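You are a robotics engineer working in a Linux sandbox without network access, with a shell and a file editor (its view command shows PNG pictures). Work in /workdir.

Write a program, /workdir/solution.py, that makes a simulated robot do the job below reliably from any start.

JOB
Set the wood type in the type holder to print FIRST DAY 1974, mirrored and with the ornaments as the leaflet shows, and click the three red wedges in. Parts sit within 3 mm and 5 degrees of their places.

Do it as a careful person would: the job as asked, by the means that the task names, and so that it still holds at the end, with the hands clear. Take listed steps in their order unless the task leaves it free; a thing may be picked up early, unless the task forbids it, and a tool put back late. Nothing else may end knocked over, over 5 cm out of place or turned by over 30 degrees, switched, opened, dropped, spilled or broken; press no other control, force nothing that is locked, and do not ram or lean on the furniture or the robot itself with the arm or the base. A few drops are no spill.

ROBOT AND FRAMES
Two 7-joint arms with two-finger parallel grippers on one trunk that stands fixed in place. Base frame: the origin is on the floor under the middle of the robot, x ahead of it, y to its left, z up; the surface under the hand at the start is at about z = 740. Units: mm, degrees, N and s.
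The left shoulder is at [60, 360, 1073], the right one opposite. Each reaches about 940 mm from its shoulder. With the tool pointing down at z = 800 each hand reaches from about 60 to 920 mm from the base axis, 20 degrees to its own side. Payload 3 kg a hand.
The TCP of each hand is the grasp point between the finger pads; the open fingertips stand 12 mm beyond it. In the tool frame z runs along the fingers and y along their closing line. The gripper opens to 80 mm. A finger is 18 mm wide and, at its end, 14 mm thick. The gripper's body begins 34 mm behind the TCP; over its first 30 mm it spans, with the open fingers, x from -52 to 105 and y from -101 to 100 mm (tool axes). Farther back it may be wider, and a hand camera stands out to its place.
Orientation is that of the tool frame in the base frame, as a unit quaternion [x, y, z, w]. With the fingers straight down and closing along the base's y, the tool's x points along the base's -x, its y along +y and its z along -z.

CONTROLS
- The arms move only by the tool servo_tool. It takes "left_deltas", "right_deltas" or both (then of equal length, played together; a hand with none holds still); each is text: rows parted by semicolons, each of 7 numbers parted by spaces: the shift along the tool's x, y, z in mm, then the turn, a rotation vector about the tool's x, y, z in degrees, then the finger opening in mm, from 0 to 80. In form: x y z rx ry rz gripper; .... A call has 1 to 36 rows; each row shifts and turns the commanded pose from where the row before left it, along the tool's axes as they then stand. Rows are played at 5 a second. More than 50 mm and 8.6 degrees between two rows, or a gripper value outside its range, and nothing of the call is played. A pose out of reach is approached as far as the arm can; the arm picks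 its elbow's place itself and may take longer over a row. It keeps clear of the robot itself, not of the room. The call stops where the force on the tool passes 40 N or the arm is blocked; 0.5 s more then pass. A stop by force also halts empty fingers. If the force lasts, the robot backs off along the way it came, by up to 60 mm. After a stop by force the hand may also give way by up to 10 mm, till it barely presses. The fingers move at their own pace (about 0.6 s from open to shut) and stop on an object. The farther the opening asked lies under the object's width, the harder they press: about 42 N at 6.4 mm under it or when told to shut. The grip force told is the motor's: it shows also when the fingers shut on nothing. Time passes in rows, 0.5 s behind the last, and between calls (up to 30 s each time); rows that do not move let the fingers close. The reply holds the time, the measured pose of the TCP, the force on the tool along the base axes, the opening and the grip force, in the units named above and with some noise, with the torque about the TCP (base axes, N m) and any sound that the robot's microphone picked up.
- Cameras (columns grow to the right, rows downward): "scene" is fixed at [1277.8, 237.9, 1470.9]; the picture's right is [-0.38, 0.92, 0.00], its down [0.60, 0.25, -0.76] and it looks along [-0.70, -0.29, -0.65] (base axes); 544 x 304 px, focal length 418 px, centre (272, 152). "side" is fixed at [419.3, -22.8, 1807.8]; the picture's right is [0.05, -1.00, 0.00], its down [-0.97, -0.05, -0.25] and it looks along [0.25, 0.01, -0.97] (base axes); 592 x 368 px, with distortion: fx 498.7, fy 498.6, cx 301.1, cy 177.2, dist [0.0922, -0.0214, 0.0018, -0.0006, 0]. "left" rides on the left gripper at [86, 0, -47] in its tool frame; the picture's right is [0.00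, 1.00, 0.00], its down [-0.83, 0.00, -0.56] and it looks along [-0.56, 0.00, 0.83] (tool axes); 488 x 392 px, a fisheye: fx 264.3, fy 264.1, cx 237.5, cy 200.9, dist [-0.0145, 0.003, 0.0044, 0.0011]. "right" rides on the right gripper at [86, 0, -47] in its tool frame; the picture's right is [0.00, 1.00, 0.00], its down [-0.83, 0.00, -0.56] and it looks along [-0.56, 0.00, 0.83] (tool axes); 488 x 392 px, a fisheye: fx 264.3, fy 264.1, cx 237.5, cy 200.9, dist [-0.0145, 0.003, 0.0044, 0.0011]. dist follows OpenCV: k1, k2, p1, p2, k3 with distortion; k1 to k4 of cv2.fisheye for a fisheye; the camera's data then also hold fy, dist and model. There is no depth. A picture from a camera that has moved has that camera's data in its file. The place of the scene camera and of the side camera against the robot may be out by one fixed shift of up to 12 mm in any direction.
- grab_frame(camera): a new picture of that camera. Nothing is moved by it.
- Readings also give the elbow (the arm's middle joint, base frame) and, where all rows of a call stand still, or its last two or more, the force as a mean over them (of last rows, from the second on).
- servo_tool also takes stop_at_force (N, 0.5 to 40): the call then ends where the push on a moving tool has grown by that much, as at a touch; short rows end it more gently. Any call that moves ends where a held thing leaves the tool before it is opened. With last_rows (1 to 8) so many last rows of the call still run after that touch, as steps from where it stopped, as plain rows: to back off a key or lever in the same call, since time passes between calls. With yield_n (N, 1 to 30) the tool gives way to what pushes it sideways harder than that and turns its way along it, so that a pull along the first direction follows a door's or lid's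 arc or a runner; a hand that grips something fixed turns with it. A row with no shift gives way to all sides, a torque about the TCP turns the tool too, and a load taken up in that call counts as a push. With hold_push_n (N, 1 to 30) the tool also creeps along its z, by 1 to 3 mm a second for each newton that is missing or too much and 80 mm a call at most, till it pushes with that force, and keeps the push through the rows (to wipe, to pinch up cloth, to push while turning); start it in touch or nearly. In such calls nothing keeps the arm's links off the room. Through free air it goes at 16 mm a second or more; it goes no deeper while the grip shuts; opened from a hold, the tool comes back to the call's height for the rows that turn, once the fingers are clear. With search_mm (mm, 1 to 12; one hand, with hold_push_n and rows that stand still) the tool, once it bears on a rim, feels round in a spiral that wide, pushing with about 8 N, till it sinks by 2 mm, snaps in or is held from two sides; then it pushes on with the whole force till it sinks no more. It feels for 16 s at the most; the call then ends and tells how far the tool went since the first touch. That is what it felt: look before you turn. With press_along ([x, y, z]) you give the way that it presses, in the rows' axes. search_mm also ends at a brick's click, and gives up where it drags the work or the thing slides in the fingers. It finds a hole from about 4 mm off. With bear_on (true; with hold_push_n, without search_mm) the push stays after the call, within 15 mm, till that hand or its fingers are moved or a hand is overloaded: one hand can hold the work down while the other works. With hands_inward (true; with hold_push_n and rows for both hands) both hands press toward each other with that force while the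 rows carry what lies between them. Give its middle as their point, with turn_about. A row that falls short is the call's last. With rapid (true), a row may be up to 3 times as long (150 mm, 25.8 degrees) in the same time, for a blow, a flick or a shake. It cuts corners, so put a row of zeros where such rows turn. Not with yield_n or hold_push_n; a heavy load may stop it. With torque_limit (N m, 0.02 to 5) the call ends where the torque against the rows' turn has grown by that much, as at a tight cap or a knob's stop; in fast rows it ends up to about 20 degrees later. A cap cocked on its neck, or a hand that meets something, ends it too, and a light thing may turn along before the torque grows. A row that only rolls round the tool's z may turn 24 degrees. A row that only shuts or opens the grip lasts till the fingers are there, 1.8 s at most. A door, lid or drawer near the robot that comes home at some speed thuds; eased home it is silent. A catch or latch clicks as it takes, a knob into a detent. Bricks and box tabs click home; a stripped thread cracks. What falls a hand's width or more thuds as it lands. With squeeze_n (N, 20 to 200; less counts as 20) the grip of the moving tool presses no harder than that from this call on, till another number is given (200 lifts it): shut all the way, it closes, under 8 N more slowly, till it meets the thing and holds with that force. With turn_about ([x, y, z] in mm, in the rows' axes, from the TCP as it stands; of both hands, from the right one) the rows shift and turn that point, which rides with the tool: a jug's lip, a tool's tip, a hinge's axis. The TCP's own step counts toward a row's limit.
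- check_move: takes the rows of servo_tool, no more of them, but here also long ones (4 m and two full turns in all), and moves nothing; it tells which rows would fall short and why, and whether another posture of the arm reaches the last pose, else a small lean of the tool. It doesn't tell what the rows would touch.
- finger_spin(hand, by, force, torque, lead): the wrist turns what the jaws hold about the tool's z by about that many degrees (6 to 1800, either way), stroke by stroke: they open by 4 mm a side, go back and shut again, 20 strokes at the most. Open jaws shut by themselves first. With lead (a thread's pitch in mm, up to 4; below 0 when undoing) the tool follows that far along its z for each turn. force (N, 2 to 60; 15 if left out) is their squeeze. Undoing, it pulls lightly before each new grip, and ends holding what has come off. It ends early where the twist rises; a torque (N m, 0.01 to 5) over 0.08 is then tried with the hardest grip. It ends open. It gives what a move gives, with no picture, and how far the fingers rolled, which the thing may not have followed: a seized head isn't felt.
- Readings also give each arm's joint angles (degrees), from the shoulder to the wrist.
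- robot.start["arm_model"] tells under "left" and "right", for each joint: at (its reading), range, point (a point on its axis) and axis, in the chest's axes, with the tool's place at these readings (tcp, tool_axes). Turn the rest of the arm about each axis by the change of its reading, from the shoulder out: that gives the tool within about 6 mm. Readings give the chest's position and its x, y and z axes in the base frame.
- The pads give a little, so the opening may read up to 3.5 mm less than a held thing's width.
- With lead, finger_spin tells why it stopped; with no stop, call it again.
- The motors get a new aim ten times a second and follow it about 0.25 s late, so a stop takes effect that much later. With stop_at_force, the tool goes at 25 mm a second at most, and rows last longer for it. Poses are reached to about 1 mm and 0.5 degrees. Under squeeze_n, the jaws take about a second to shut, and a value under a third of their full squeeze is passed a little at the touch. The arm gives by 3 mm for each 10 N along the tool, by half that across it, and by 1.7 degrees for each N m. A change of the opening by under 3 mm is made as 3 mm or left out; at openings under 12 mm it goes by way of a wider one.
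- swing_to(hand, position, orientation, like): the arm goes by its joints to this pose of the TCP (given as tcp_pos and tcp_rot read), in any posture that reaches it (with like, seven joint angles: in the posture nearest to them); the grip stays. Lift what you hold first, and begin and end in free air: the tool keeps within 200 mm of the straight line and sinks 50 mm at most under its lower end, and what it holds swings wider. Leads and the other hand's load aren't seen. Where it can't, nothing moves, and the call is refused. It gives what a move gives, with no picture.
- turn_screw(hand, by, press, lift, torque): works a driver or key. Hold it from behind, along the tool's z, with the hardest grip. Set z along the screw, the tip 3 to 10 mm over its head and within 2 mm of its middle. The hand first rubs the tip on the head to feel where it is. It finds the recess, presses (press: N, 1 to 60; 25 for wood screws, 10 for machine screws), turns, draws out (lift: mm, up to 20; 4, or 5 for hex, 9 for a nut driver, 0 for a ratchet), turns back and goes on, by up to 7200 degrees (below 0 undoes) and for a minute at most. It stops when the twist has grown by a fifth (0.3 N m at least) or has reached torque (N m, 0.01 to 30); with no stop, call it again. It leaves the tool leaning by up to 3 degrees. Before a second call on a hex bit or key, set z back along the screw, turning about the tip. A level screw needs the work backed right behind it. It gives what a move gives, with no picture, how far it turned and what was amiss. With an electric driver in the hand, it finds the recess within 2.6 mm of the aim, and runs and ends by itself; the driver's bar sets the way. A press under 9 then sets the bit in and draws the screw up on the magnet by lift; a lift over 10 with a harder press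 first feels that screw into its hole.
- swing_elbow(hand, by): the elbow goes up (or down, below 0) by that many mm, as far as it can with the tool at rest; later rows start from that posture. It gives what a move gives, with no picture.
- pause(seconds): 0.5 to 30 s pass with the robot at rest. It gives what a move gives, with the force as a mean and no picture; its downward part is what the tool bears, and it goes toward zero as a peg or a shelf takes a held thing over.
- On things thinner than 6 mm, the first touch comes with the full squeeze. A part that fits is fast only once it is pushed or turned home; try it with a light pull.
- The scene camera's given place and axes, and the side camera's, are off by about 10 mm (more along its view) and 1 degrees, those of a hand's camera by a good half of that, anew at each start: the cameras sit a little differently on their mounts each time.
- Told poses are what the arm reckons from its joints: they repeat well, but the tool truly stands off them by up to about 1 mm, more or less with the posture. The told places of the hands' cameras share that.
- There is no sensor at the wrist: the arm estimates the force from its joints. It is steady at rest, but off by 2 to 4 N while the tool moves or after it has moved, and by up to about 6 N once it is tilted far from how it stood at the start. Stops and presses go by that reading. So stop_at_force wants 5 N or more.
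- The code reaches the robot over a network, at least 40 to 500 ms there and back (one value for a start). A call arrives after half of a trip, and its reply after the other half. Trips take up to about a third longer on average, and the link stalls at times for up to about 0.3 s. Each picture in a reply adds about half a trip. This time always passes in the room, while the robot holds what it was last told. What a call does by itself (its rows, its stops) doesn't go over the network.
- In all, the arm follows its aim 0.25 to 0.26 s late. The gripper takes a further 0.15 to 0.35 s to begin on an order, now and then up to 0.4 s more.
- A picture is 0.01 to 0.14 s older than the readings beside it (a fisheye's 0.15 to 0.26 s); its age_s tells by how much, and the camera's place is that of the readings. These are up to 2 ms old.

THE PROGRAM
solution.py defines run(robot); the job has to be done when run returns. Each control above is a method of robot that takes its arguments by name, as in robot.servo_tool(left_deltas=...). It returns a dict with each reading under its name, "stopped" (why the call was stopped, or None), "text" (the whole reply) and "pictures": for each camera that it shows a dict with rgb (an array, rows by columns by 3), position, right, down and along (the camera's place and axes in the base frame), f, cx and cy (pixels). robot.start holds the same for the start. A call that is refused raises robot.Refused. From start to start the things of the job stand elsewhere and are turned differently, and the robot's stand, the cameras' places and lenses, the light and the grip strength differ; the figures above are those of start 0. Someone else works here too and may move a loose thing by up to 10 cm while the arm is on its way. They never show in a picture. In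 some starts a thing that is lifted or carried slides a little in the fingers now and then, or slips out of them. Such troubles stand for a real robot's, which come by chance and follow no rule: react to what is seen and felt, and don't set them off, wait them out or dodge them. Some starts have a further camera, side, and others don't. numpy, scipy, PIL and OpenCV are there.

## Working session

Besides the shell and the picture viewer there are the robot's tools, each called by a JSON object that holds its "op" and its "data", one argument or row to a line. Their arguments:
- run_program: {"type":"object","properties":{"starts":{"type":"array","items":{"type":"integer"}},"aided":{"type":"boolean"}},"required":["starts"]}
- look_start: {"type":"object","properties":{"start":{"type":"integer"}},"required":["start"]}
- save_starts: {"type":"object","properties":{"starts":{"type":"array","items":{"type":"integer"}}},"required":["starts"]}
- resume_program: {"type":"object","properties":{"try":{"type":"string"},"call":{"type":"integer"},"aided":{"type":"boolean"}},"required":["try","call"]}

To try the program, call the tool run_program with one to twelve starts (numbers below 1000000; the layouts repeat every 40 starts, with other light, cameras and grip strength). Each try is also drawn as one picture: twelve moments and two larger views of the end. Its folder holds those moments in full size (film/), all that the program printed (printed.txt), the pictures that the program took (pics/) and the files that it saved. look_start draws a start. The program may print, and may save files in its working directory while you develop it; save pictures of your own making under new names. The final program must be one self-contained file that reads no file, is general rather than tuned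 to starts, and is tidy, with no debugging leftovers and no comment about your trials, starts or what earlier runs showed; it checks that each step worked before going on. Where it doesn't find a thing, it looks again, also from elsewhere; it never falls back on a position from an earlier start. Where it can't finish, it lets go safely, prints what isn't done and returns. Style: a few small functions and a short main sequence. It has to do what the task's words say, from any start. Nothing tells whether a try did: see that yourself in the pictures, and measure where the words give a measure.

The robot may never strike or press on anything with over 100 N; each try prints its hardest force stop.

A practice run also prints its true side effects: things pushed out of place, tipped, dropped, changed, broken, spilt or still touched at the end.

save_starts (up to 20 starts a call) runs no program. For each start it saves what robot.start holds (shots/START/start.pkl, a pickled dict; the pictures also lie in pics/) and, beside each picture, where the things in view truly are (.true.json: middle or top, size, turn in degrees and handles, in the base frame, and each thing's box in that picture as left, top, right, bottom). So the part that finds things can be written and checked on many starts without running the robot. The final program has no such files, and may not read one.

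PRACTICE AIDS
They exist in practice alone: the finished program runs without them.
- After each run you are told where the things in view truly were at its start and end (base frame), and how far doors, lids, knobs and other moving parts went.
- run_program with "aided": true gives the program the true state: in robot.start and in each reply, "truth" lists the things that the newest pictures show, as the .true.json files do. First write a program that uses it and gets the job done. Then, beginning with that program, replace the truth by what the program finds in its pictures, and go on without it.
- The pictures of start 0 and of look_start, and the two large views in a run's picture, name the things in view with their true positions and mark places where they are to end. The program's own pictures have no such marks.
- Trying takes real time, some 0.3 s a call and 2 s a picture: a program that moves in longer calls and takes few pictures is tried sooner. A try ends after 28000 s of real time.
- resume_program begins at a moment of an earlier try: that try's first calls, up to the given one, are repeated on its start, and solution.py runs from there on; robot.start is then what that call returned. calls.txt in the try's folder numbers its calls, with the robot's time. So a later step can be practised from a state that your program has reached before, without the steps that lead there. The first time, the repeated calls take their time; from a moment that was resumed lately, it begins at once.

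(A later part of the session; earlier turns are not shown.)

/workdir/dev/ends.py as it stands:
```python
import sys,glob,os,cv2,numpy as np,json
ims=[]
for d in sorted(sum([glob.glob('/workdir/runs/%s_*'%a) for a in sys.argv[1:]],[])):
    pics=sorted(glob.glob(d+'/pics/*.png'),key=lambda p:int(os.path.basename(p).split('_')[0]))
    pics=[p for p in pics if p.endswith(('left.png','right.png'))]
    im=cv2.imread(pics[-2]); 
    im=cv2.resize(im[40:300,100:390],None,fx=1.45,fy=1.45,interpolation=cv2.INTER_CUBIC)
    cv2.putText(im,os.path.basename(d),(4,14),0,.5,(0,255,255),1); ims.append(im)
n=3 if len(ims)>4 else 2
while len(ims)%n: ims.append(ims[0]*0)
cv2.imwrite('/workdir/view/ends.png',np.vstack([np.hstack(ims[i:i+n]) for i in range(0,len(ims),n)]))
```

```bash
cd /workdir; sed -n 1,420p solution.py
```

```text
"""Set FIRST DAY 1974 in wood type, mirrored, in the type holder and click the three wedges in.

Lengths are in mm, angles in degrees, poses are 4 x 4 matrices in the base frame. A part's own frame has its
origin in the middle of its foot, x along the row and z up to its face.

The hand cameras survey the table and calibrate themselves on the holder; each part is recognised by drawing it
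into the pictures. Every part is looked at before it is gripped, in the fingers, and again once it is set.
"""
from contextlib import suppress
from dataclasses import dataclass, field
from functools import cached_property, lru_cache
from itertools import product

import cv2
import numpy as np
from scipy.ndimage import gaussian_filter1d
from scipy.optimize import differential_evolution, least_squares, minimize
from scipy.spatial import KDTree
from scipy.spatial.transform import Rotation

# ---------------------------------------------------------------- what the things look like

TABLE = 740.0
RIM, FLOOR = TABLE + 22, TABLE + 10
BODY, FACE = 20.4, 23.0
STROKE, ROUNDING = 2.8, 0.3

# Width along the row, depth across it and the strokes of the face, mirrored as they are cut.
KINDS = {
    "F": (13.0, 20.6, "3 -7.4 3 7.2 -3.6 7.2; 3 .2 -2.4 .2"),
    "I": (10.0, 20.6, "0 -7.4 0 7.4"),
    "R": (14.9, 20.6, "3.8 -7.3 3.8 7.1 -.9 7.1 -2.9 6 -4 3.4 -3.2 .6 -.6 -.4 3.8 -.4; -.3 -1 -4.2 -7.3"),
    "S": (14.4, 20.6, "-3.5 4.9 -1.2 6.9 2.2 6.5 3.8 3.7 2.8 1 -2.8 -1 -3.8 -3.7 -2.2 -6.5 1.2 -6.9 3.5 -4.9"),
    "T": (15.6, 20.6, "-5.2 7.3 5.2 7.3; 0 7.3 0 -7.3"),
    "D": (16.0, 20.6, "4.4 -7.3 4.4 7.3 0 7.1 -2.6 5.8 -4.5 2.2 -4.5 -2.2 -2.6 -5.8 0 -7.1 4.4 -7.3"),
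    "A": (17.2, 20.6, "-5.5 -7.5 0 7.4 5.5 -7.5; -3.5 -2.9 3.5 -2.9"),
    "Y": (16.4, 20.6, "-4.9 7.3 0 -.2 4.9 7.3; 0 -.2 0 -7.3"),
    "1": (11.6, 20.6, "-1.7 -7.3 -1.7 7.5 2.2 4.5"),
    "9": (14.0, 20.6, "-4.1 3.1 -2.8 6 0 7.3 2.8 6 4 3.1 2.8 .2 0 -1.4 -2.8 .2 -4.1 3.1 -3.6 -2 -1.6 -5.8 1.9 -7.2"),
    "7": (14.2, 20.6, "4.1 7.2 -4.3 7.2 1.4 -7.2"),
    "4": (16.0, 20.6, "-2.2 -7.2 -2.2 7.4 5 -3 -4.7 -3"),
    "star": (16.2, 20.6, "0 6.7 1.5 2.6 5.9 3.4 3 0 5.9 -3.4 1.5 -2.6 "
                         "0 -6.7 -1.5 -2.6 -5.9 -3.4 -3 0 -5.9 3.4 -1.5 2.6"),
    "horn": (33.0, 20.6, "-12.4 1 -8 -3.1 -4 -5.6 0 -6.9 4 -5.4 8 -2.5 13.2 3.6; -13.3 .6 -10.9 4.8 -10.3 0;"
                         "0 -6.9 -4.3 -4.8 -4 -.5 0 1.5 4 -.5 4.3 -4.8 0 -6.9"),
    "waves": (33.0, 50.5, ""),
    "wedge": (14.0, 20.6, ""),
    "E": (13.5, 20.6, "-3.5 -7.3 3.3 -7.3 3.3 7.3 -3.5 7.3; 3.3 0 -2.3 0"),
    "L": (12.6, 20.6, "3 7.3 3 -7.3 -3.5 -7.3"),
    "2": (14.7, 20.6, "4 4.4 1.4 7 -1.5 6.9 -3.7 4.5 -3.2 1.7 4.2 -7.2 -4.2 -7.2"),
}
SAME_BOTH_WAYS = {"I", "S", "star", "waves", "wedge"}
WEDGE_HEIGHT, WEDGE_FOOT, WEDGE_TAPER = 20.7, (8.0, 18.8), 8.3

# The holder seen from above: its outline and its pockets as middle x, middle y, length, width.
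OUTLINE = (0.0, 0.0, 175.6, 111.3)
POCKETS = [(22.7, 33.4, 83.75, 21.75), (22.7, 0.0, 97.9, 21.75), (22.7, -33.4, 103.9, 21.75), (-61.4, 0.0, 34.2, 51.3)]
EDGE = -1.1  # where its edges show, against its top
# What the leaflet puts into each pocket, from its right end on; a wedge closes each of the three rows.
LINES = [["F", "I", "R", "S", "T"], ["D", "A", "Y", "horn"], ["star", "1", "9", "7", "4", "star"], ["waves"]]

# Leaflets are A3 sheets that lean back. Their dark and their grey pictures, as corners leftward and upward of the
# middle of the foot: first the job's leaflet, then that of the neighbouring kit.
SHEET, LEAN = (420.0, 297.0), 30.0
LEAFLETS = [
    ("186 222 105 210 114 160 194 172; 80 118 -43 100 -30 24 94 44; -58 108 -196 108 -196 20 -58 20",
     "98 207 3 194 13 141 100 141; -14 221 -96 208 -88 159 -6 172; -114 221 -196 208 -188 158 -106 170;"
     "188 91 106 78 115 28 196 41"),
    ("199 191 176 208 107 180 128 162; 93 66 66 87 -42 49 -11 24; -57 93 -194 93 -194 36 -57 36",
     "96 191 74 208 6 180 25 162; -5 191 -27 208 -95 180 -76 162; -105 191 -127 208 -195 180 -176 162;"
     "199 48 176 64 107 36 128 19"),
]


def numbers(text):
    """Point lists from text: x y x y ..., parted by semicolons."""
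    return [np.array(part.split(), float).reshape(-1, 2) for part in text.split(";") if part.strip()]


def grid(*ranges):
    """All combinations of the given x, y and z values, as an array of points."""
    return np.stack(np.meshgrid(*ranges, indexing="ij"), axis=-1).squeeze().astype(float)


def rectangle(x, y, length, width, z=0.0):
    return np.array([[x + i * length / 2, y + j * width / 2, z] for i, j in ((-1, -1), (1, -1), (1, 1), (-1, 1))])


def radius_of(kind):
    return np.linalg.norm([*KINDS[kind][:2], FACE + 3]) / 2


@lru_cache(None)
def solid(kind):
    """Corners of a part's body and its faces as lists of corner numbers, anticlockwise from outside."""
    size = np.subtract(KINDS[kind][:2], ROUNDING)
    levels = [(size, 0), (size, BODY)]
    if kind == "wedge":
        levels = [(WEDGE_FOOT, 0), (size, WEDGE_TAPER), (size, WEDGE_HEIGHT)]
    corners = np.vstack([rectangle(0, 0, *extent, z) for extent, z in levels])
    last = len(corners) - 4
    sides = [[k + i, k + (i + 1) % 4, k + 4 + (i + 1) % 4, k + 4 + i] for k in range(0, last, 4) for i in range(4)]
    return corners, np.array([[last, last + 1, last + 2, last + 3], [3, 2, 1, 0]] + sides)


@lru_cache(None)
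def glyph(kind):
    """The raised face as a bitmap of 8 px a mm, and the matrix that takes its pixels to the part's x, y."""
    width, depth, text = KINDS[kind]
    strokes, thickness = numbers(text), STROKE
    if kind == "waves":
        x = np.linspace(-13.5, 13.5, 25)
        strokes, thickness = [np.c_[x, y - 2.1 * np.sin(x * np.pi / 14)] for y in (-20, -10, 0, 10, 20)], 1.8
    bitmap = np.zeros((int(depth * 8), int(width * 8)), np.uint8)
    middle = (np.array(bitmap.shape[::-1]) - 1) / 2
    lines = [np.int32((stroke * 8 + middle) * 16) for stroke in strokes]
    if kind == "star":
        cv2.fillPoly(bitmap, lines, 255, shift=4)
    else:
        cv2.polylines(bitmap, lines, False, 255, round(thickness * 8), shift=4)
    return bitmap, np.array([[1 / 8, 0, -middle[0] / 8], [0, 1 / 8, -middle[1] / 8], [0, 0, 1]])


# ---------------------------------------------------------------- poses


def pose(position=(0, 0, 0), turn=(0, 0, 0)):
    """A pose from a position and a rotation vector."""
    matrix = np.eye(4)
    matrix[:3, :3] = cv2.Rodrigues(np.radians(np.array(turn, float)))[0]
    matrix[:3, 3] = position
    return matrix


def upright(x, y, z, yaw):
    return pose((x, y, z), (0, 0, yaw))


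def shifted(matrix, shift):
    return pose(shift) @ matrix


def inverse(matrix):
    return np.linalg.inv(matrix)


def apply(matrix, points):
    return np.asarray(points, float) @ matrix[:3, :3].T + matrix[:3, 3]


def turn_of(matrix):
    return Rotation.from_matrix(matrix[:3, :3]).as_rotvec(degrees=True)


def angle_between(a, b):
    return float(np.linalg.norm(turn_of(inverse(a) @ b)))


def yaw_of(matrix):
    return np.degrees(np.arctan2(matrix[1, 0], matrix[0, 0]))


def tilt_of(matrix):
    return np.degrees(np.arccos(np.clip(matrix[2, 2], -1, 1)))


def wrapped(angle, period=360):
    return (angle + period / 2) % period - period / 2


def unit(vector):
    return vector / np.linalg.norm(vector, axis=-1, keepdims=True)


def apart(a, b):
    """Distance between two points, seen from above."""
    return float(np.hypot(a[0] - b[0], a[1] - b[1]))


@dataclass(eq=False)
class Part:
    kind: str
    pose: np.ndarray
    misfit: float = 0.0
    seated: bool = False
    sure: bool = False
    rivals: dict = field(default_factory=dict)

    @property
    def middle(self):
        return apply(self.pose, (0, 0, BODY / 2))

    @property
    def corners(self):
        size, height = KINDS[self.kind][:2], WEDGE_HEIGHT if self.kind == "wedge" else FACE
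        return apply(self.pose, np.vstack([rectangle(0, 0, *size), rectangle(0, 0, *size, height)]))

    @property
    def level(self):
        return self.corners[:, 2].min()

    @property
    def stands(self):
        return tilt_of(self.pose) < 12


def on_level(kind, at, z):
    """A part's pose, raised or lowered till the part touches this level."""
    return shifted(at, (0, 0, z - Part(kind, at).level))


@lru_cache(None)
def rests(kind):
    """The poses in which a part can rest at the origin: standing, on each of its sides, and on its face."""
    turns = [(0, 0, 0), (0, 90, 0), (0, -90, 0), (90, 0, 0), (-90, 0, 0), (180, 0, 0)]
    return [on_level(kind, pose(turn=turn) @ pose((0, 0, -BODY / 2)), 0) for turn in turns]


# ---------------------------------------------------------------- pictures


class View:
    """A picture of a hand camera, with the camera's true mount taken into account."""

    def __init__(self, picture, camera, tool, opening=80.0):
        self.picture, self.camera, self.tool, self.opening = picture, camera, tool, opening
        left, _, right = np.linalg.svd(np.array([picture[axis] for axis in ("right", "down", "along")], float).T)
        self.told = pose(tool[:3, 3])
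        self.told[:3, :3] = left @ right
        if camera.mount is None:
            camera.mount = pose(apply(inverse(self.told), picture["position"]))
        self.focal = np.array([picture["f"], picture.get("fy", picture["f"])])
        self.centre = np.array([picture["cx"], picture["cy"]])
        rgb = np.asarray(picture["rgb"], np.float32)
        if camera.balance is None:
            grey = np.median(rgb[20:200, 100:-100].reshape(-1, 3), axis=0)
            camera.balance = np.float32(grey.mean() / grey)
        glare = np.clip((rgb.min(axis=2, keepdims=True) - 215) / 30, 0, 1)
        red, green, blue = np.moveaxis(rgb * (camera.balance * (1 - glare) + glare), 2, 0)
        self.grey = (red + green + blue) / 3
        self.wood = np.maximum(np.minimum(red - blue, 3 * (green - blue)), 0)
        self.red = np.maximum(red - green - 1.2 * np.maximum(green - blue, 0), 0)

    @property
    def pose(self):
        return self.told @ self.camera.mount

    @property
    def eye(self):
        return self.pose[:3, 3]

    def bent(self, angle):
        return angle * np.polyval([*self.picture["dist"][::-1], 1], angle ** 2)

    def project(self, points):
        at = self.pose
        local = (np.asarray(points, float) - at[:3, 3]) @ at[:3, :3]
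        radius = np.hypot(local[..., :1], local[..., 1:2]) + 1e-9
        return local[..., :2] * self.bent(np.arctan2(radius, local[..., 2:])) / radius * self.focal + self.centre

    @cached_property
    def clear(self):
        """1 where the picture shows the room, 0 outside the lens and on the hand's own fingers."""
        mask = np.zeros(self.grey.shape, np.float32)
        cv2.circle(mask, np.int32(self.centre).tolist(), int(self.focal[0]), 1, -1)
        mask[[0, -1]] = mask[:, [0, -1]] = 0
        for side, (low, high) in product((1, -1), FINGER_OUTLINES):
            corners = np.array(list(product(*zip(low, high)))) + (0, self.opening / 2, 0)
            outline = self.project(apply(self.tool, corners * (1, side, 1)))
            cv2.fillConvexPoly(mask, cv2.convexHull(np.int32(outline)), 0)
        return mask

    def sample(self, image, points):
        """The image's values where these points (rows by columns by 3) appear."""
        return cv2.remap(image, np.float32(self.project(points)), None, cv2.INTER_LINEAR)

    def shows(self, points):
        return bool(self.sample(self.clear, np.reshape(points, (1, -1, 3))).min() > 0.5)

    def colour_of(self, kind):
        return self.red if kind == "wedge" else self.wood


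FINGER_OUTLINES = [((-10, -1, -10), (10, 15, 13)), ((-12, 7, -40), (12, 28, -8)), ((-33, -40, -60), (33, 80, -33))]


class Patch:
    """A small undistorted cut-out of a view round a point, onto which parts can be drawn for comparison."""

    FINE = 3

    def __init__(self, view, point, radius):
        self.view, self.eye = view, view.eye
        along = unit(point - self.eye)
        right = unit(np.cross(view.pose[:3, 1], along))
        axes = np.array([right, np.cross(along, right), along])
        self.scale = min(view.focal[0] / np.linalg.norm(point - self.eye), 48 / radius)
        focal = self.scale * np.linalg.norm(point - self.eye)
        self.size = 2 * int(radius * self.scale + 3)
        steps = (np.arange(self.size) - (self.size - 1) / 2) / focal
        self.points = self.eye + along + steps[None, :, None] * axes[0] + steps[:, None, None] * axes[1]
        middle = (self.size * self.FINE - 1) / 2
        lens = np.array([[focal * self.FINE, 0, middle], [0, focal * self.FINE, middle], [0, 0, 1]])
        self.matrix = lens @ np.c_[axes, -axes @ self.eye]

    def read(self, image):
        return self.view.sample(image, self.points)

    def canvas(self):
        return np.zeros((self.size * self.FINE,) * 2, np.uint8)

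    def outline(self, points):
        image = points @ self.matrix[:, :3].T + self.matrix[:, 3]
        return np.int32(np.clip(image[:, :2] / np.maximum(image[:, 2:], 1), -4000, 4000) * 16)

    def shrunk(self, canvas):
        small = cv2.resize(canvas, (self.size,) * 2, interpolation=cv2.INTER_AREA)
        return cv2.GaussianBlur(np.float32(small) / 255, (5, 5), 0.7)

    def silhouette(self, points):
        return self.shrunk(cv2.fillConvexPoly(self.canvas(), cv2.convexHull(self.outline(points)), 255, shift=4)) > 0.3

    def draw(self, kind, at):
        """How much of each pixel every face of the part covers with its own colour."""
        corners, faces = solid(kind)
        corners = apply(at, corners)
        normals = np.cross(corners[faces[:, 1]] - corners[faces[:, 0]], corners[faces[:, 2]] - corners[faces[:, 1]])
        facing = faces[np.einsum("ij,ij->i", normals, self.eye - corners[faces[:, 0]]) > 0]
        outline, labels = self.outline(corners), self.canvas()
        for number, face in enumerate(facing):
            cv2.fillConvexPoly(labels, outline[face], number + 1, shift=4)
        if kind != "wedge" and apply(inverse(at), self.eye)[2] > BODY:
            bitmap, to_part = glyph(kind)
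            for z in (BODY, (BODY + FACE) / 2, FACE):
                warp = self.matrix @ at @ np.array([[1, 0, 0], [0, 1, 0], [0, 0, z], [0, 0, 1]]) @ to_part
                labels[cv2.warpPerspective(bitmap, warp, labels.shape, flags=cv2.INTER_NEAREST) > 0] = 0
        return np.array([self.shrunk(cv2.compare(labels, n + 1, cv2.CMP_EQ)) for n in range(max(len(facing), 1))])


class Sighting:
    """The pixels of one view that tell about one part: its own and those close round it, but no other part's."""

    def __init__(self, view, part, others=(), margin=4.0):
        self.patch = patch = Patch(view, part.middle, radius_of(part.kind) + margin)
        self.colour = patch.read(view.colour_of(part.kind))
        corners = part.corners
        if part.seated:
            corners[:, 2] = np.maximum(corners[:, 2], RIM + 1)
        own = np.uint8(patch.silhouette(corners))
        depth = cv2.distanceTransform(own, cv2.DIST_L2, 3) - cv2.distanceTransform(1 - own, cv2.DIST_L2, 3)
        self.used = (depth > -margin * patch.scale - 1) & (patch.read(view.clear) > 0.9)
        self.used &= (own > 0) | ~patch.silhouette(part.corners)
        distance = np.linalg.norm(part.middle - patch.eye)
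        for other in others:
            if unit(other.middle - patch.eye) @ unit(part.middle - patch.eye) > np.cos(75 / distance):
                covered = cv2.dilate(np.uint8(patch.silhouette(other.corners)), np.ones((5, 5))) > 0
                behind = np.linalg.norm(other.middle - patch.eye) > distance
                self.used &= ~(covered & (depth < 2)) if behind else ~covered
        self.seen = float(self.used[depth > 0].mean()) if own.any() else 0.0
        self.blank = not self.used.any() or self.colour[self.used].std() < 4

    def errors(self, kind, at):
        """What the drawn part leaves unexplained in the picture, with free shading and sharpness."""
        faces = self.patch.draw(kind, at)
        whole, colour = faces.sum(axis=0), self.colour[self.used]
        rows, columns = np.indices(whole.shape) / self.patch.size - 0.5
        blur = cv2.GaussianBlur(whole, (0, 0), 1.2) - whole
        terms = np.vstack([[np.ones_like(whole), whole, blur, whole * rows, whole * columns], faces])[:, self.used]
        gains = np.linalg.solve(terms @ terms.T + np.diag([1e-3, 1e-3, 0.3, 1, 1] + [3.0] * len(faces)), terms @ colour)
        return (colour - gains @ terms * (gains[1] > 0) + self.blank * 5) / (2 * colour.std() + 1)


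FREE = np.diag([1, 1, 1, 4, 4, 4.0])
ON_LEVEL = FREE[[0, 1, 5]]
GOOD_FIT = 0.23


def nudged(at, step):
    """A part's pose after a small shift and turn about its middle, both along the base's axes."""
    middle = apply(at, (0, 0, BODY / 2))
    return pose(middle + step[:3], step[3:]) @ pose(-middle) @ at


def best_part(fits):
    return min(fits, key=lambda part: part.misfit)


def errors_of(sightings, kind, at):
    return np.concatenate([sighting.errors(kind, at) for sighting in sightings])


def best_of(sightings, kind, poses):
    """The misfit and the pose of the one among the poses that matches the sightings best."""
    fits = [(float(np.sqrt(np.mean(errors_of(sightings, kind, at) ** 2))), at) for at in poses]
    return min(fits, key=lambda fit: fit[0])


def refined(sightings, kind, at, freedoms, probe):
    """The misfit and the pose after one Gauss-Newton step along the freedoms."""
    def errors(step):
        return errors_of(sightings, kind, nudged(at, step))

    now = errors(np.zeros(6))
    slopes = np.array([errors(step) - errors(-step) for step in freedoms * probe]) / (2 * probe)
    weighted = slopes / np.hypot(1, now / 0.25)
    step = -np.linalg.solve(weighted @ slopes.T + 0.3 * np.eye(len(freedoms)), weighted @ now)
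    return best_of(sightings, kind, [nudged(at, np.clip(k * step, -3, 3) @ freedoms) for k in (0.5, 1, 2)])


def fit_part(views, part, others=(), freedoms=ON_LEVEL, stages=2):
    """The part moved along the given freedoms to where its drawing matches the views best."""
    at, misfit, others = part.pose, 9.0, [other for other in others if other is not part]
    for stage in range(stages):
        sightings = [Sighting(view, Part(part.kind, at, seated=part.seated), others) for view in views]
        sightings = [sighting for sighting in sightings if sighting.seen > 0.3]
        if all(sighting.blank for sighting in sightings):
            return Part(part.kind, at, 9.0, part.seated)
        probe = (0.5 if stage else 1.0) / min(sighting.patch.scale for sighting in sightings)
        for _ in range(3):
            misfit, at = refined(sightings, part.kind, at, freedoms, probe)
```

{"op": "run_program", "data": {
  "starts": [1019,1020,1021,1022,1023,1024,1025,1026,1027,1028]
}}

```text
start 1019: the program ran to its end; ended at 1049 s after 517 calls; force stops 0; side effects: none; picture: runs/046_start1019/film.png
truly, at the start (base frame, mm): type holder middle [703.0, 150.0, 751.0], turned 113.0 degrees; letter f type middle [661.0, -85.0, 752.0], turned 165.0 degrees; letter i type middle [793.0, 472.0, 752.0], turned -91.0 degrees; letter r type middle [644.0, 363.0, 752.0], turned 158.0 degrees; letter s type middle [518.0, 30.0, 752.0], turned 49.0 degrees; letter t type middle [714.0, 352.0, 752.0], turned 84.0 degrees; letter d type middle [598.0, -27.0, 752.0], turned 57.0 degrees; letter a type middle [727.0, 17.0, 752.0], turned 46.0 degrees; letter y type middle [573.0, 289.0, 752.0], turned -61.0 degrees; post horn type middle [620.0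, -168.0, 752.0], turned 158.0 degrees; star type middle [638.0, 462.0, 752.0], turned 145.0 degrees; figure one type middle [626.0, 15.0, 752.0], turned -128.0 degrees; figure nine type middle [786.0, 387.0, 752.0], turned -94.0 degrees; figure seven type middle [560.0, 39.0, 752.0], turned -114.0 degrees; figure four type middle [577.0, 185.0, 752.0], turned 111.0 degrees; star type middle [677.0, 294.0, 752.0], turned -83.0 degrees
truly, at the end (base frame, mm): type holder middle [703.0, 150.0, 751.0], turned 113.0 degrees; letter f type middle [650.0, 190.0, 762.0], turned 112.0 degrees; letter i type middle [654.0, 179.0, 762.0], turned 112.0 degrees; letter r type middle [660.0, 168.0, 762.0], turned 113.0 degrees; letter s type middle [666.0, 154.0, 762.0], turned 113.0 degrees; letter t type middle [671.0, 140.0, 762.0], turned 113.0 degrees; letter d type middle [679.0, 209.0, 762.0], turned 113.0 degrees; letter a type middle [685.0, 193.0, 762.0], turned 113.0 degrees; letter y type middle [692.0, 178.0, 762.0], turned 113.0 degrees; post horn type middle [702.0, 155.0, 762.0], turned 112.0 degrees; star type middle [708.0, 224.0, 762.0], turned 113.0 degrees; figure one type middle [714.0, 212.0, 762.0], turned 113.0 degrees; figure nine type middle [719.0, 200.0, 762.0], turned 113.0 degrees; figure seven type middle [725.0, 187.0, 762.0], turned 113.0 degrees; figure four type middle [730.0, 172.0, 762.0], turned 113.0 degrees; star type middle [736.0, 158.0, 762.0], turned -67.0 degrees
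While setting the F: the F isn't as it was seen before.
The type is set and the three wedges have clicked in.

start 1020: the program ran to its end; ended at 1065 s after 550 calls; force stops 0; side effects: none; picture: runs/046_start1020/film.png
truly, at the start (base frame, mm): type holder middle [668.0, 8.0, 751.0], turned -84.0 degrees; letter f type middle [537.0, -71.0, 752.0], turned 99.0 degrees; letter i type middle [620.0, -118.0, 752.0], turned -25.0 degrees; letter r type middle [540.0, 128.0, 752.0], turned -29.0 degrees; letter s type middle [513.0, -9.0, 752.0], turned 24.0 degrees; letter t type middle [691.0, 228.0, 752.0], turned 93.0 degrees; letter d type middle [742.0, -259.0, 752.0], turned 36.0 degrees; letter a type middle [634.0, -220.0, 752.0], turned 130.0 degrees; letter y type middle [779.0, 23.0, 752.0], turned 123.0 degrees; post horn type middle [558.0, -170.0, 752.0], turned -75.0 degrees; star type middle [456.0, 101.0, 752.0], turned 158.0 degrees; figure one type middle [570.0, 91.0, 752.0], turned 66.0 degrees; figure nine type middle [524.0, 262.0, 752.0], turned -97.0 degrees; figure seven type middle [794.0, 206.0, 752.0], turned 123.0 degrees; figure four type middle [700.0, 329.0, 752.0], turned 109.0 degrees; star type middle [733.0, 146.0, 752.0], turned -94.0 degrees
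truly, at the end (base frame, mm): type holder middle [668.0, 8.0, 751.0], turned -84.0 degrees; letter f type middle [707.0, -46.0, 762.0], turned -84.0 degrees; letter i type middle [706.0, -35.0, 762.0], turned 96.0 degrees; letter r type middle [704.0, -23.0, 762.0], turned -84.0 degrees; letter s type middle [703.0, -8.0, 762.0], turned 96.0 degrees; letter t type middle [702.0, 7.0, 762.0], turned -84.0 degrees; letter d type middle [674.0, -56.0, 762.0], turned -84.0 degrees; letter a type middle [672.0, -39.0, 762.0], turned -84.0 degrees; letter y type middle [671.0, -23.0, 762.0], turned -84.0 degrees; post horn type middle [669.0, 2.0, 762.0], turned -84.0 degrees; star type middle [641.0, -62.0, 762.0], turned 96.0 degrees; figure one type middle [640.0, -48.0, 762.0], turned -84.0 degrees; figure nine type middle [638.0, -35.0, 762.0], turned -84.0 degrees; figure seven type middle [637.0, -21.0, 762.0], turned -84.0 degrees; figure four type middle [635.0, -6.0, 762.0], turned -84.0 degrees; star type middle [634.0, 9.0, 762.0], turned -84.0 degrees
While setting the R: stopped in row 8 (right hand): the held thing left the tool; the commanded pose is now the measured one.
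While setting the D: stopped in row 12 (right hand): the held thing left the tool; the commanded pose is now the measured one.
The type is set and the three wedges have clicked in.

start 1021: the program ran to its end; ended at 1075 s after 583 calls; force stops 0; side effects: none; picture: runs/046_start1021/film.png
truly, at the start (base frame, mm): type holder middle [751.0, 75.0, 751.0], turned 97.0 degrees; letter f type middle [586.0, 29.0, 752.0], turned -75.0 degrees; letter i type middle [855.0, 167.0, 752.0], turned 124.0 degrees; letter r type middle [620.0, 283.0, 752.0], turned -105.0 degrees; letter s type middle [519.0, 2.0, 752.0], turned -128.0 degrees; letter t type middle [820.0, 213.0, 752.0], turned -147.0 degrees; letter d type middle [633.0, 103.0, 752.0], turned 99.0 degrees; letter a type middle [841.0, -251.0, 752.0], turned -98.0 degrees; letter y type middle [574.0, 87.0, 752.0], turned -51.0 degrees; post horn type middle [854.0, 27.0, 752.0], turned -154.0 degrees; star type middle [689.0, 336.0, 752.0], turned 8.0 degrees; figure one type middle [456.0, -89.0, 752.0], turned 40.0 degrees; figure nine type middle [812.0, 466.0, 752.0], turned 84.0 degrees; figure seven type middle [624.0, 149.0, 752.0], turned -115.0 degrees; figure four type middle [564.0, 333.0, 752.0], turned -172.0 degrees; star type middle [746.0, 246.0, 752.0], turned -77.0 degrees
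truly, at the end (base frame, mm): type holder middle [751.0, 74.0, 751.0], turned 97.0 degrees; letter f type middle [711.0, 128.0, 762.0], turned 97.0 degrees; letter i type middle [712.0, 117.0, 762.0], turned 97.0 degrees; letter r type middle [713.0, 104.0, 762.0], turned 97.0 degrees; letter s type middle [716.0, 89.0, 762.0], turned -84.0 degrees; letter t type middle [717.0, 74.0, 762.0], turned 97.0 degrees; letter d type middle [743.0, 138.0, 762.0], turned 97.0 degrees; letter a type middle [745.0, 121.0, 762.0], turned 97.0 degrees; letter y type middle [747.0, 104.0, 762.0], turned 97.0 degrees; post horn type middle [751.0, 80.0, 762.0], turned 97.0 degrees; star type middle [776.0, 145.0, 762.0], turned -83.0 degrees; figure one type middle [778.0, 131.0, 762.0], turned 97.0 degrees; figure nine type middle [779.0, 118.0, 762.0], turned 97.0 degrees; figure seven type middle [781.0, 104.0, 762.0], turned 97.0 degrees; figure four type middle [783.0, 89.0, 762.0], turned 97.0 degrees; star type middle [785.0, 73.0, 762.0], turned -83.0 degrees
While setting the R: the R has slipped out of the fingers.
The type is set and the three wedges have clicked in.

start 1022: the program ran to its end; ended at 1058 s after 533 calls; force stops 0; side effects: none; picture: runs/046_start1022/film.png
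truly, at the start (base frame, mm): type holder middle [675.0, -10.0, 751.0], turned -90.0 degrees; letter f type middle [751.0, -129.0, 752.0], turned -132.0 degrees; letter i type middle [553.0, 102.0, 752.0], turned 65.0 degrees; letter r type middle [716.0, 369.0, 752.0], turned -15.0 degrees; letter s type middle [541.0, -10.0, 752.0], turned -86.0 degrees; letter t type middle [764.0, 4.0, 752.0], turned 53.0 degrees; letter d type middle [798.0, -118.0, 752.0], turned -6.0 degrees; letter a type middle [563.0, -239.0, 752.0], turned -139.0 degrees; letter y type middle [615.0, 209.0, 752.0], turned -128.0 degrees; post horn type middle [625.0, -207.0, 752.0], turned -3.0 degrees; star type middle [573.0, 201.0, 752.0], turned -96.0 degrees; figure one type middle [776.0, -74.0, 752.0], turned -110.0 degrees; figure nine type middle [617.0, 339.0, 752.0], turned -177.0 degrees; figure seven type middle [541.0, 51.0, 752.0], turned 163.0 degrees; figure four type middle [583.0, 268.0, 752.0], turned -155.0 degrees; star type middle [660.0, 185.0, 752.0], turned -87.0 degrees
truly, at the end (base frame, mm): type holder middle [675.0, -10.0, 751.0], turned -90.0 degrees; letter f type middle [708.0, -67.0, 762.0], turned -90.0 degrees; letter i type middle [708.0, -56.0, 762.0], turned 90.0 degrees; letter r type middle [709.0, -43.0, 762.0], turned -90.0 degrees; letter s type middle [709.0, -29.0, 762.0], turned -90.0 degrees; letter t type middle [709.0, -14.0, 762.0], turned -90.0 degrees; letter d type middle [675.0, -74.0, 762.0], turned -90.0 degrees; letter a type middle [675.0, -57.0, 762.0], turned -90.0 degrees; letter y type middle [675.0, -40.0, 762.0], turned -90.0 degrees; post horn type middle [675.0, -16.0, 762.0], turned -90.0 degrees; star type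 middle [641.0, -77.0, 762.0], turned -90.0 degrees; figure one type middle [641.0, -63.0, 762.0], turned -90.0 degrees; figure nine type middle [642.0, -50.0, 762.0], turned -90.0 degrees; figure seven type middle [641.0, -36.0, 762.0], turned -90.0 degrees; figure four type middle [641.0, -21.0, 762.0], turned -90.0 degrees; star type middle [642.0, -5.0, 762.0], turned -90.0 degrees
The type is set and the three wedges have clicked in.

start 1023: the program ran to its end; ended at 1267 s after 684 calls; force stops 0; side effects: none; picture: runs/046_start1023/film.png
truly, at the start (base frame, mm): type holder middle [685.0, -13.0, 751.0], turned -93.0 degrees; letter f type middle [789.0, -274.0, 752.0], turned 92.0 degrees; letter i type middle [796.0, 154.0, 752.0], turned -176.0 degrees; letter r type middle [453.0, 241.0, 752.0], turned -81.0 degrees; letter s type middle [738.0, -355.0, 752.0], turned -84.0 degrees; letter t type middle [538.0, 110.0, 752.0], turned 160.0 degrees; letter d type middle [511.0, -21.0, 752.0], turned -101.0 degrees; letter a type middle [814.0, -315.0, 752.0], turned 55.0 degrees; letter y type middle [721.0, 344.0, 752.0], turned 145.0 degrees; post horn type middle [571.0, -265.0, 752.0], turned 27.0 degrees; star type middle [623.0, 181.0, 752.0], turned -121.0 degrees; figure one type middle [622.0, -130.0, 752.0], turned -4.0 degrees; figure nine type middle [607.0, 247.0, 752.0], turned 0.0 degrees; figure seven type middle [794.0, -113.0, 752.0], turned -38.0 degrees; figure four type middle [796.0, 61.0, 752.0], turned 163.0 degrees; star type middle [560.0, -14.0, 752.0], turned -135.0 degrees
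truly, at the end (base frame, mm): type holder middle [685.0, -13.0, 751.0], turned -93.0 degrees; letter f type middle [715.0, -72.0, 762.0], turned -93.0 degrees; letter i type middle [715.0, -60.0, 762.0], turned 87.0 degrees; letter r type middle [716.0, -48.0, 762.0], turned -93.0 degrees; letter s type middle [718.0, -33.0, 762.0], turned -93.0 degrees; letter t type middle [719.0, -18.0, 762.0], turned -93.0 degrees; letter d type middle [681.0, -76.0, 762.0], turned -93.0 degrees; letter a type middle [682.0, -60.0, 762.0], turned -93.0 degrees; letter y type middle [683.0, -43.0, 762.0], turned -93.0 degrees; post horn type middle [685.0, -18.0, 762.0], turned -93.0 degrees; star type middle [652.0, -5.0, 762.0], turned -93.0 degrees; figure one type middle [648.0, -63.0, 762.0], turned -93.0 degrees; figure nine type middle [650.0, -50.0, 762.0], turned -93.0 degrees; figure seven type middle [650.0, -36.0, 762.0], turned -93.0 degrees; figure four type middle [651.0, -21.0, 762.0], turned -93.0 degrees; star type middle [647.0, -77.0, 762.0], turned -93.0 degrees
While setting the F: the F has slipped out of the fingers.
While setting the A: the A has slipped out of the fingers.
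While setting the horn: the arm falls short.
While setting the horn: the arm falls short.
While setting the wedge: the wedge isn't as it was seen before.
While setting the wedge: the part's face can't be read from there.
The type is set and the three wedges have clicked in.

start 1024: the program ran to its end; ended at 1201 s after 553 calls; force stops 0; side effects: none; picture: runs/046_start1024/film.png
truly, at the start (base frame, mm): type holder middle [675.0, 140.0, 751.0], turned -90.0 degrees; letter f type middle [791.0, 175.0, 752.0], turned -64.0 degrees; letter i type middle [712.0, 304.0, 752.0], turned 19.0 degrees; letter r type middle [618.0, 379.0, 752.0], turned 25.0 degrees; letter s type middle [803.0, 88.0, 752.0], turned -56.0 degrees; letter t type middle [670.0, 283.0, 752.0], turned -54.0 degrees; letter d type middle [566.0, 132.0, 752.0], turned -153.0 degrees; letter a type middle [491.0, 24.0, 752.0], turned 118.0 degrees; letter y type middle [776.0, 355.0, 752.0], turned 134.0 degrees; post horn type middle [657.0, -80.0, 752.0], turned 151.0 degrees; star type middle [628.0, 292.0, 752.0], turned -89.0 degrees; figure one type middle [550.0, -83.0, 752.0], turned 117.0 degrees; figure nine type middle [684.0, 474.0, 752.0], turned -124.0 degrees; figure seven type middle [775.0, 458.0, 752.0], turned -87.0 degrees; figure four type middle [796.0, 297.0, 752.0], turned 43.0 degrees; star type middle [569.0, 233.0, 752.0], turned -179.0 degrees
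truly, at the end (base frame, mm): type holder middle [675.0, 140.0, 751.0], turned -90.0 degrees; letter f type middle [709.0, 82.0, 762.0], turned -90.0 degrees; letter i type middle [708.0, 94.0, 762.0], turned -90.0 degrees; letter r type middle [709.0, 106.0, 762.0], turned -90.0 degrees; letter s type middle [709.0, 121.0, 762.0], turned 90.0 degrees; letter t type middle [709.0, 136.0, 762.0], turned -90.0 degrees; letter d type middle [675.0, 76.0, 762.0], turned -90.0 degrees; letter a type middle [675.0, 93.0, 762.0], turned -90.0 degrees; letter y type middle [675.0, 110.0, 762.0], turned -90.0 degrees; post horn type middle [675.0, 134.0, 762.0], turned -90.0 degrees; star type middle [641.0, 73.0, 762.0], turned -90.0 degrees; figure one type middle [642.0, 87.0, 762.0], turned -90.0 degrees; figure nine type middle [641.0, 100.0, 762.0], turned -90.0 degrees; figure seven type middle [641.0, 114.0, 762.0], turned -90.0 degrees; figure four type middle [642.0, 129.0, 762.0], turned -90.0 degrees; star type middle [642.0, 145.0, 762.0], turned 90.0 degrees
While setting the wedge: stopped in row 3 (left hand): the held thing left the tool; the commanded pose is now the measured one.
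The type is set and the three wedges have clicked in.

start 1025: the program ran to its end; ended at 1168 s after 593 calls; force stops 0; side effects: none; picture: runs/046_start1025/film.png
truly, at the start (base frame, mm): type holder middle [551.0, 119.0, 751.0], turned 91.0 degrees; letter f type middle [747.0, -91.0, 752.0], turned 7.0 degrees; letter i type middle [709.0, 282.0, 752.0], turned 25.0 degrees; letter r type middle [638.0, 372.0, 752.0], turned 149.0 degrees; letter s type middle [664.0, -155.0, 752.0], turned -58.0 degrees; letter t type middle [653.0, 162.0, 752.0], turned 34.0 degrees; letter d type middle [523.0, -41.0, 752.0], turned 92.0 degrees; letter a type middle [822.0, -128.0, 752.0], turned 30.0 degrees; letter y type middle [604.0, 290.0, 752.0], turned -127.0 degrees; post horn type middle [516.0, -115.0, 752.0], turned 80.0 degrees; star type middle [566.0, 459.0, 752.0], turned -156.0 degrees; figure one type middle [711.0, -159.0, 752.0], turned -52.0 degrees; figure nine type middle [653.0, 490.0, 752.0], turned -110.0 degrees; figure seven type middle [645.0, 287.0, 752.0], turned -26.0 degrees; figure four type middle [744.0, 228.0, 752.0], turned 117.0 degrees; star type middle [604.0, 243.0, 752.0], turned -82.0 degrees
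truly, at the end (base frame, mm): type holder middle [551.0, 119.0, 751.0], turned 91.0 degrees; letter f type middle [516.0, 177.0, 762.0], turned 90.0 degrees; letter i type middle [516.0, 165.0, 762.0], turned -89.0 degrees; letter r type middle [517.0, 152.0, 762.0], turned 91.0 degrees; letter s type middle [517.0, 138.0, 762.0], turned -89.0 degrees; letter t type middle [517.0, 123.0, 762.0], turned 91.0 degrees; letter d type middle [550.0, 183.0, 762.0], turned 91.0 degrees; letter a type middle [550.0, 167.0, 762.0], turned 91.0 degrees; letter y type middle [550.0, 150.0, 762.0], turned 91.0 degrees; post horn type middle [550.0, 125.0, 762.0], turned 91.0 degrees; star type middle [583.0, 186.0, 762.0], turned 92.0 degrees; figure one type middle [583.0, 173.0, 762.0], turned 92.0 degrees; figure nine type middle [584.0, 160.0, 762.0], turned 92.0 degrees; figure seven type middle [584.0, 146.0, 762.0], turned 92.0 degrees; figure four type middle [585.0, 131.0, 762.0], turned 92.0 degrees; star type middle [585.0, 115.0, 762.0], turned -88.0 degrees
While setting the Y: stopped in row 19 (left hand): the held thing left the tool; the commanded pose is now the measured one.
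While setting the star: stopped in row 18 (left hand): the held thing left the tool; the commanded pose is now the measured one.
While setting the waves: stopped in row 11 (left hand): the held thing left the tool; the commanded pose is now the measured one.
The type is set and the three wedges have clicked in.

start 1026: the program ran to its end; ended at 1332 s after 626 calls; force stops 0; side effects: none; picture: runs/046_start1026/film.png
truly, at the start (base frame, mm): type holder middle [676.0, 112.0, 751.0], turned -88.0 degrees; letter f type middle [689.0, -103.0, 752.0], turned 105.0 degrees; letter i type middle [607.0, -72.0, 752.0], turned 15.0 degrees; letter r type middle [701.0, 279.0, 752.0], turned 128.0 degrees; letter s type middle [880.0, -194.0, 752.0], turned 158.0 degrees; letter t type middle [612.0, 294.0, 752.0], turned -104.0 degrees; letter d type middle [741.0, 268.0, 752.0], turned -86.0 degrees; letter a type middle [534.0, -186.0, 752.0], turned 47.0 degrees; letter y type middle [775.0, 328.0, 752.0], turned 122.0 degrees; post horn type middle [778.0, 57.0, 752.0], turned 27.0 degrees; star type middle [558.0, 392.0, 752.0], turned 20.0 degrees; figure one type middle [588.0, -109.0, 752.0], turned 134.0 degrees; figure nine type middle [492.0, 391.0, 752.0], turned -130.0 degrees; figure seven type middle [537.0, 142.0, 752.0], turned -107.0 degrees; figure four type middle [463.0, 181.0, 752.0], turned 56.0 degrees; star type middle [577.0, 176.0, 752.0], turned -64.0 degrees
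truly, at the end (base frame, mm): type holder middle [675.0, 112.0, 751.0], turned -88.0 degrees; letter f type middle [711.0, 55.0, 762.0], turned -88.0 degrees; letter i type middle [710.0, 66.0, 762.0], turned -88.0 degrees; letter r type middle [710.0, 79.0, 762.0], turned -88.0 degrees; letter s type middle [709.0, 94.0, 762.0], turned -88.0 degrees; letter t type middle [709.0, 109.0, 762.0], turned -88.0 degrees; letter d type middle [677.0, 48.0, 762.0], turned -88.0 degrees; letter a type middle [676.0, 65.0, 762.0], turned -87.0 degrees; letter y type middle [676.0, 82.0, 762.0], turned -89.0 degrees; post horn type middle [675.0, 107.0, 762.0], turned -89.0 degrees; star type middle [641.0, 117.0, 762.0], turned -89.0 degrees; figure one type middle [643.0, 58.0, 762.0], turned -88.0 degrees; figure nine type middle [643.0, 71.0, 762.0], turned -88.0 degrees; figure seven type middle [642.0, 85.0, 762.0], turned -88.0 degrees; figure four type middle [642.0, 100.0, 762.0], turned -88.0 degrees; star type middle [644.0, 44.0, 762.0], turned -88.0 degrees
While setting the S: the part's face can't be read from there.
While setting the S: the S has slipped out of the fingers.
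While setting the S: the S has slipped out of the fingers.
While setting the horn: the horn has slipped out of the fingers.
While setting the 9: the 9 has slipped out of the fingers.
The type is set and the three wedges have clicked in.

start 1027: the program ran to its end; ended at 1109 s after 608 calls; force stops 0; side effects: none; picture: runs/046_start1027/film.png
truly, at the start (base frame, mm): type holder middle [730.0, 140.0, 751.0], turned -88.0 degrees; letter f type middle [823.0, 103.0, 752.0], turned 58.0 degrees; letter i type middle [787.0, 298.0, 752.0], turned -79.0 degrees; letter r type middle [745.0, 478.0, 752.0], turned 128.0 degrees; letter s type middle [905.0, -226.0, 752.0], turned -103.0 degrees; letter t type middle [823.0, 194.0, 752.0], turned 39.0 degrees; letter d type middle [666.0, -39.0, 752.0], turned -117.0 degrees; letter a type middle [812.0, -131.0, 752.0], turned -116.0 degrees; letter y type middle [892.0, 408.0, 752.0], turned -110.0 degrees; post horn type middle [502.0, -39.0, 752.0], turned 2.0 degrees; star type middle [608.0, 224.0, 752.0], turned -76.0 degrees; figure one type middle [507.0, 63.0, 752.0], turned -140.0 degrees; figure nine type middle [439.0, 350.0, 752.0], turned -92.0 degrees; figure seven type middle [629.0, 87.0, 752.0], turned 16.0 degrees; figure four type middle [733.0, 337.0, 752.0], turned 173.0 degrees; star type middle [744.0, 262.0, 752.0], turned -137.0 degrees
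truly, at the end (base frame, mm): type holder middle [729.0, 140.0, 751.0], turned -87.0 degrees; letter f type middle [766.0, 84.0, 762.0], turned -87.0 degrees; letter i type middle [765.0, 95.0, 762.0], turned -87.0 degrees; letter r type middle [765.0, 108.0, 762.0], turned -87.0 degrees; letter s type middle [764.0, 123.0, 762.0], turned -87.0 degrees; letter t type middle [763.0, 138.0, 762.0], turned -87.0 degrees; letter d type middle [733.0, 76.0, 762.0], turned -87.0 degrees; letter a type middle [732.0, 93.0, 762.0], turned -87.0 degrees; letter y type middle [731.0, 109.0, 762.0], turned -87.0 degrees; post horn type middle [730.0, 134.0, 762.0], turned -87.0 degrees; star type middle [700.0, 72.0, 762.0], turned -87.0 degrees; figure one type middle [699.0, 86.0, 762.0], turned -87.0 degrees; figure nine type middle [698.0, 98.0, 762.0], turned -87.0 degrees; figure seven type middle [698.0, 112.0, 762.0], turned -87.0 degrees; figure four type middle [697.0, 127.0, 762.0], turned -87.0 degrees; star type middle [695.0, 144.0, 762.0], turned -87.0 degrees
While setting the S: the part's face can't be read from there.
The type is set and the three wedges have clicked in.

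start 1028: the program ran to its end; ended at 1093 s after 566 calls; force stops 0; side effects: none; picture: runs/046_start1028/film.png
truly, at the start (base frame, mm): type holder middle [575.0, 41.0, 751.0], turned -6.0 degrees; letter f type middle [600.0, -219.0, 752.0], turned -127.0 degrees; letter i type middle [524.0, 202.0, 752.0], turned -58.0 degrees; letter r type middle [619.0, 173.0, 752.0], turned 59.0 degrees; letter s type middle [794.0, -31.0, 752.0], turned 16.0 degrees; letter t type middle [790.0, 59.0, 752.0], turned 106.0 degrees; letter d type middle [617.0, -72.0, 752.0], turned 128.0 degrees; letter a type middle [715.0, 34.0, 752.0], turned -87.0 degrees; letter y type middle [747.0, 190.0, 752.0], turned 124.0 degrees; post horn type middle [692.0, -153.0, 752.0], turned 7.0 degrees; star type middle [670.0, 273.0, 752.0], turned -88.0 degrees; figure one type middle [567.0, 221.0, 752.0], turned 15.0 degrees; figure nine type middle [592.0, 332.0, 752.0], turned 76.0 degrees; figure seven type middle [805.0, 209.0, 752.0], turned -145.0 degrees; figure four type middle [929.0, 410.0, 752.0], turned 98.0 degrees; star type middle [693.0, 195.0, 752.0], turned -69.0 degrees
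truly, at the end (base frame, mm): type holder middle [575.0, 41.0, 751.0], turned -6.0 degrees; letter f type middle [636.0, 69.0, 762.0], turned -6.0 degrees; letter i type middle [625.0, 69.0, 762.0], turned -6.0 degrees; letter r type middle [612.0, 71.0, 762.0], turned -6.0 degrees; letter s type middle [598.0, 72.0, 762.0], turned -6.0 degrees; letter t type middle [583.0, 74.0, 762.0], turned -6.0 degrees; letter d type middle [639.0, 35.0, 762.0], turned -6.0 degrees; letter a type middle [622.0, 36.0, 762.0], turned -6.0 degrees; letter y type middle [606.0, 38.0, 762.0], turned -6.0 degrees; post horn type middle [581.0, 40.0, 762.0], turned -6.0 degrees; star type middle [566.0, 8.0, 762.0], turned -6.0 degrees; figure one type middle [624.0, 2.0, 762.0], turned -6.0 degrees; figure nine type middle [611.0, 4.0, 762.0], turned -6.0 degrees; figure seven type middle [597.0, 5.0, 762.0], turned -6.0 degrees; figure four type middle [582.0, 6.0, 762.0], turned -6.0 degrees; star type middle [638.0, 0.0, 762.0], turned -5.0 degrees
While setting the 7: the part's face can't be read from there.
The type is set and the three wedges have clicked in.
```

```bash
cd /workdir/dev; cp /workdir/solution.py final_046.py; python ends.py 046; ls /workdir/runs/046_start1019 /workdir/runs/046_start1019/film; for d in /workdir/runs/046_*; do echo $d $(grep -c -i "snap\|click" $d/calls.txt); done
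```

```text
/workdir/runs/046_start1019:
calls.txt
film
film.png
pics
printed.txt
solution.py

/workdir/runs/046_start1019/film:
00_0s.png
01_34s.png
02_57s.png
03_99s.png
04_185s.png
05_261s.png
06_326s.png
07_453s.png
08_625s.png
09_834s.png
10_926s.png
11_1049s.png
/workdir/runs/046_start1019 0
/workdir/runs/046_start1020 0
/workdir/runs/046_start1021 0
/workdir/runs/046_start1022 0
/workdir/runs/046_start1023 0
/workdir/runs/046_start1024 0
/workdir/runs/046_start1025 0
/workdir/runs/046_start1026 0
/workdir/runs/046_start1027 0
/workdir/runs/046_start1028 0
```

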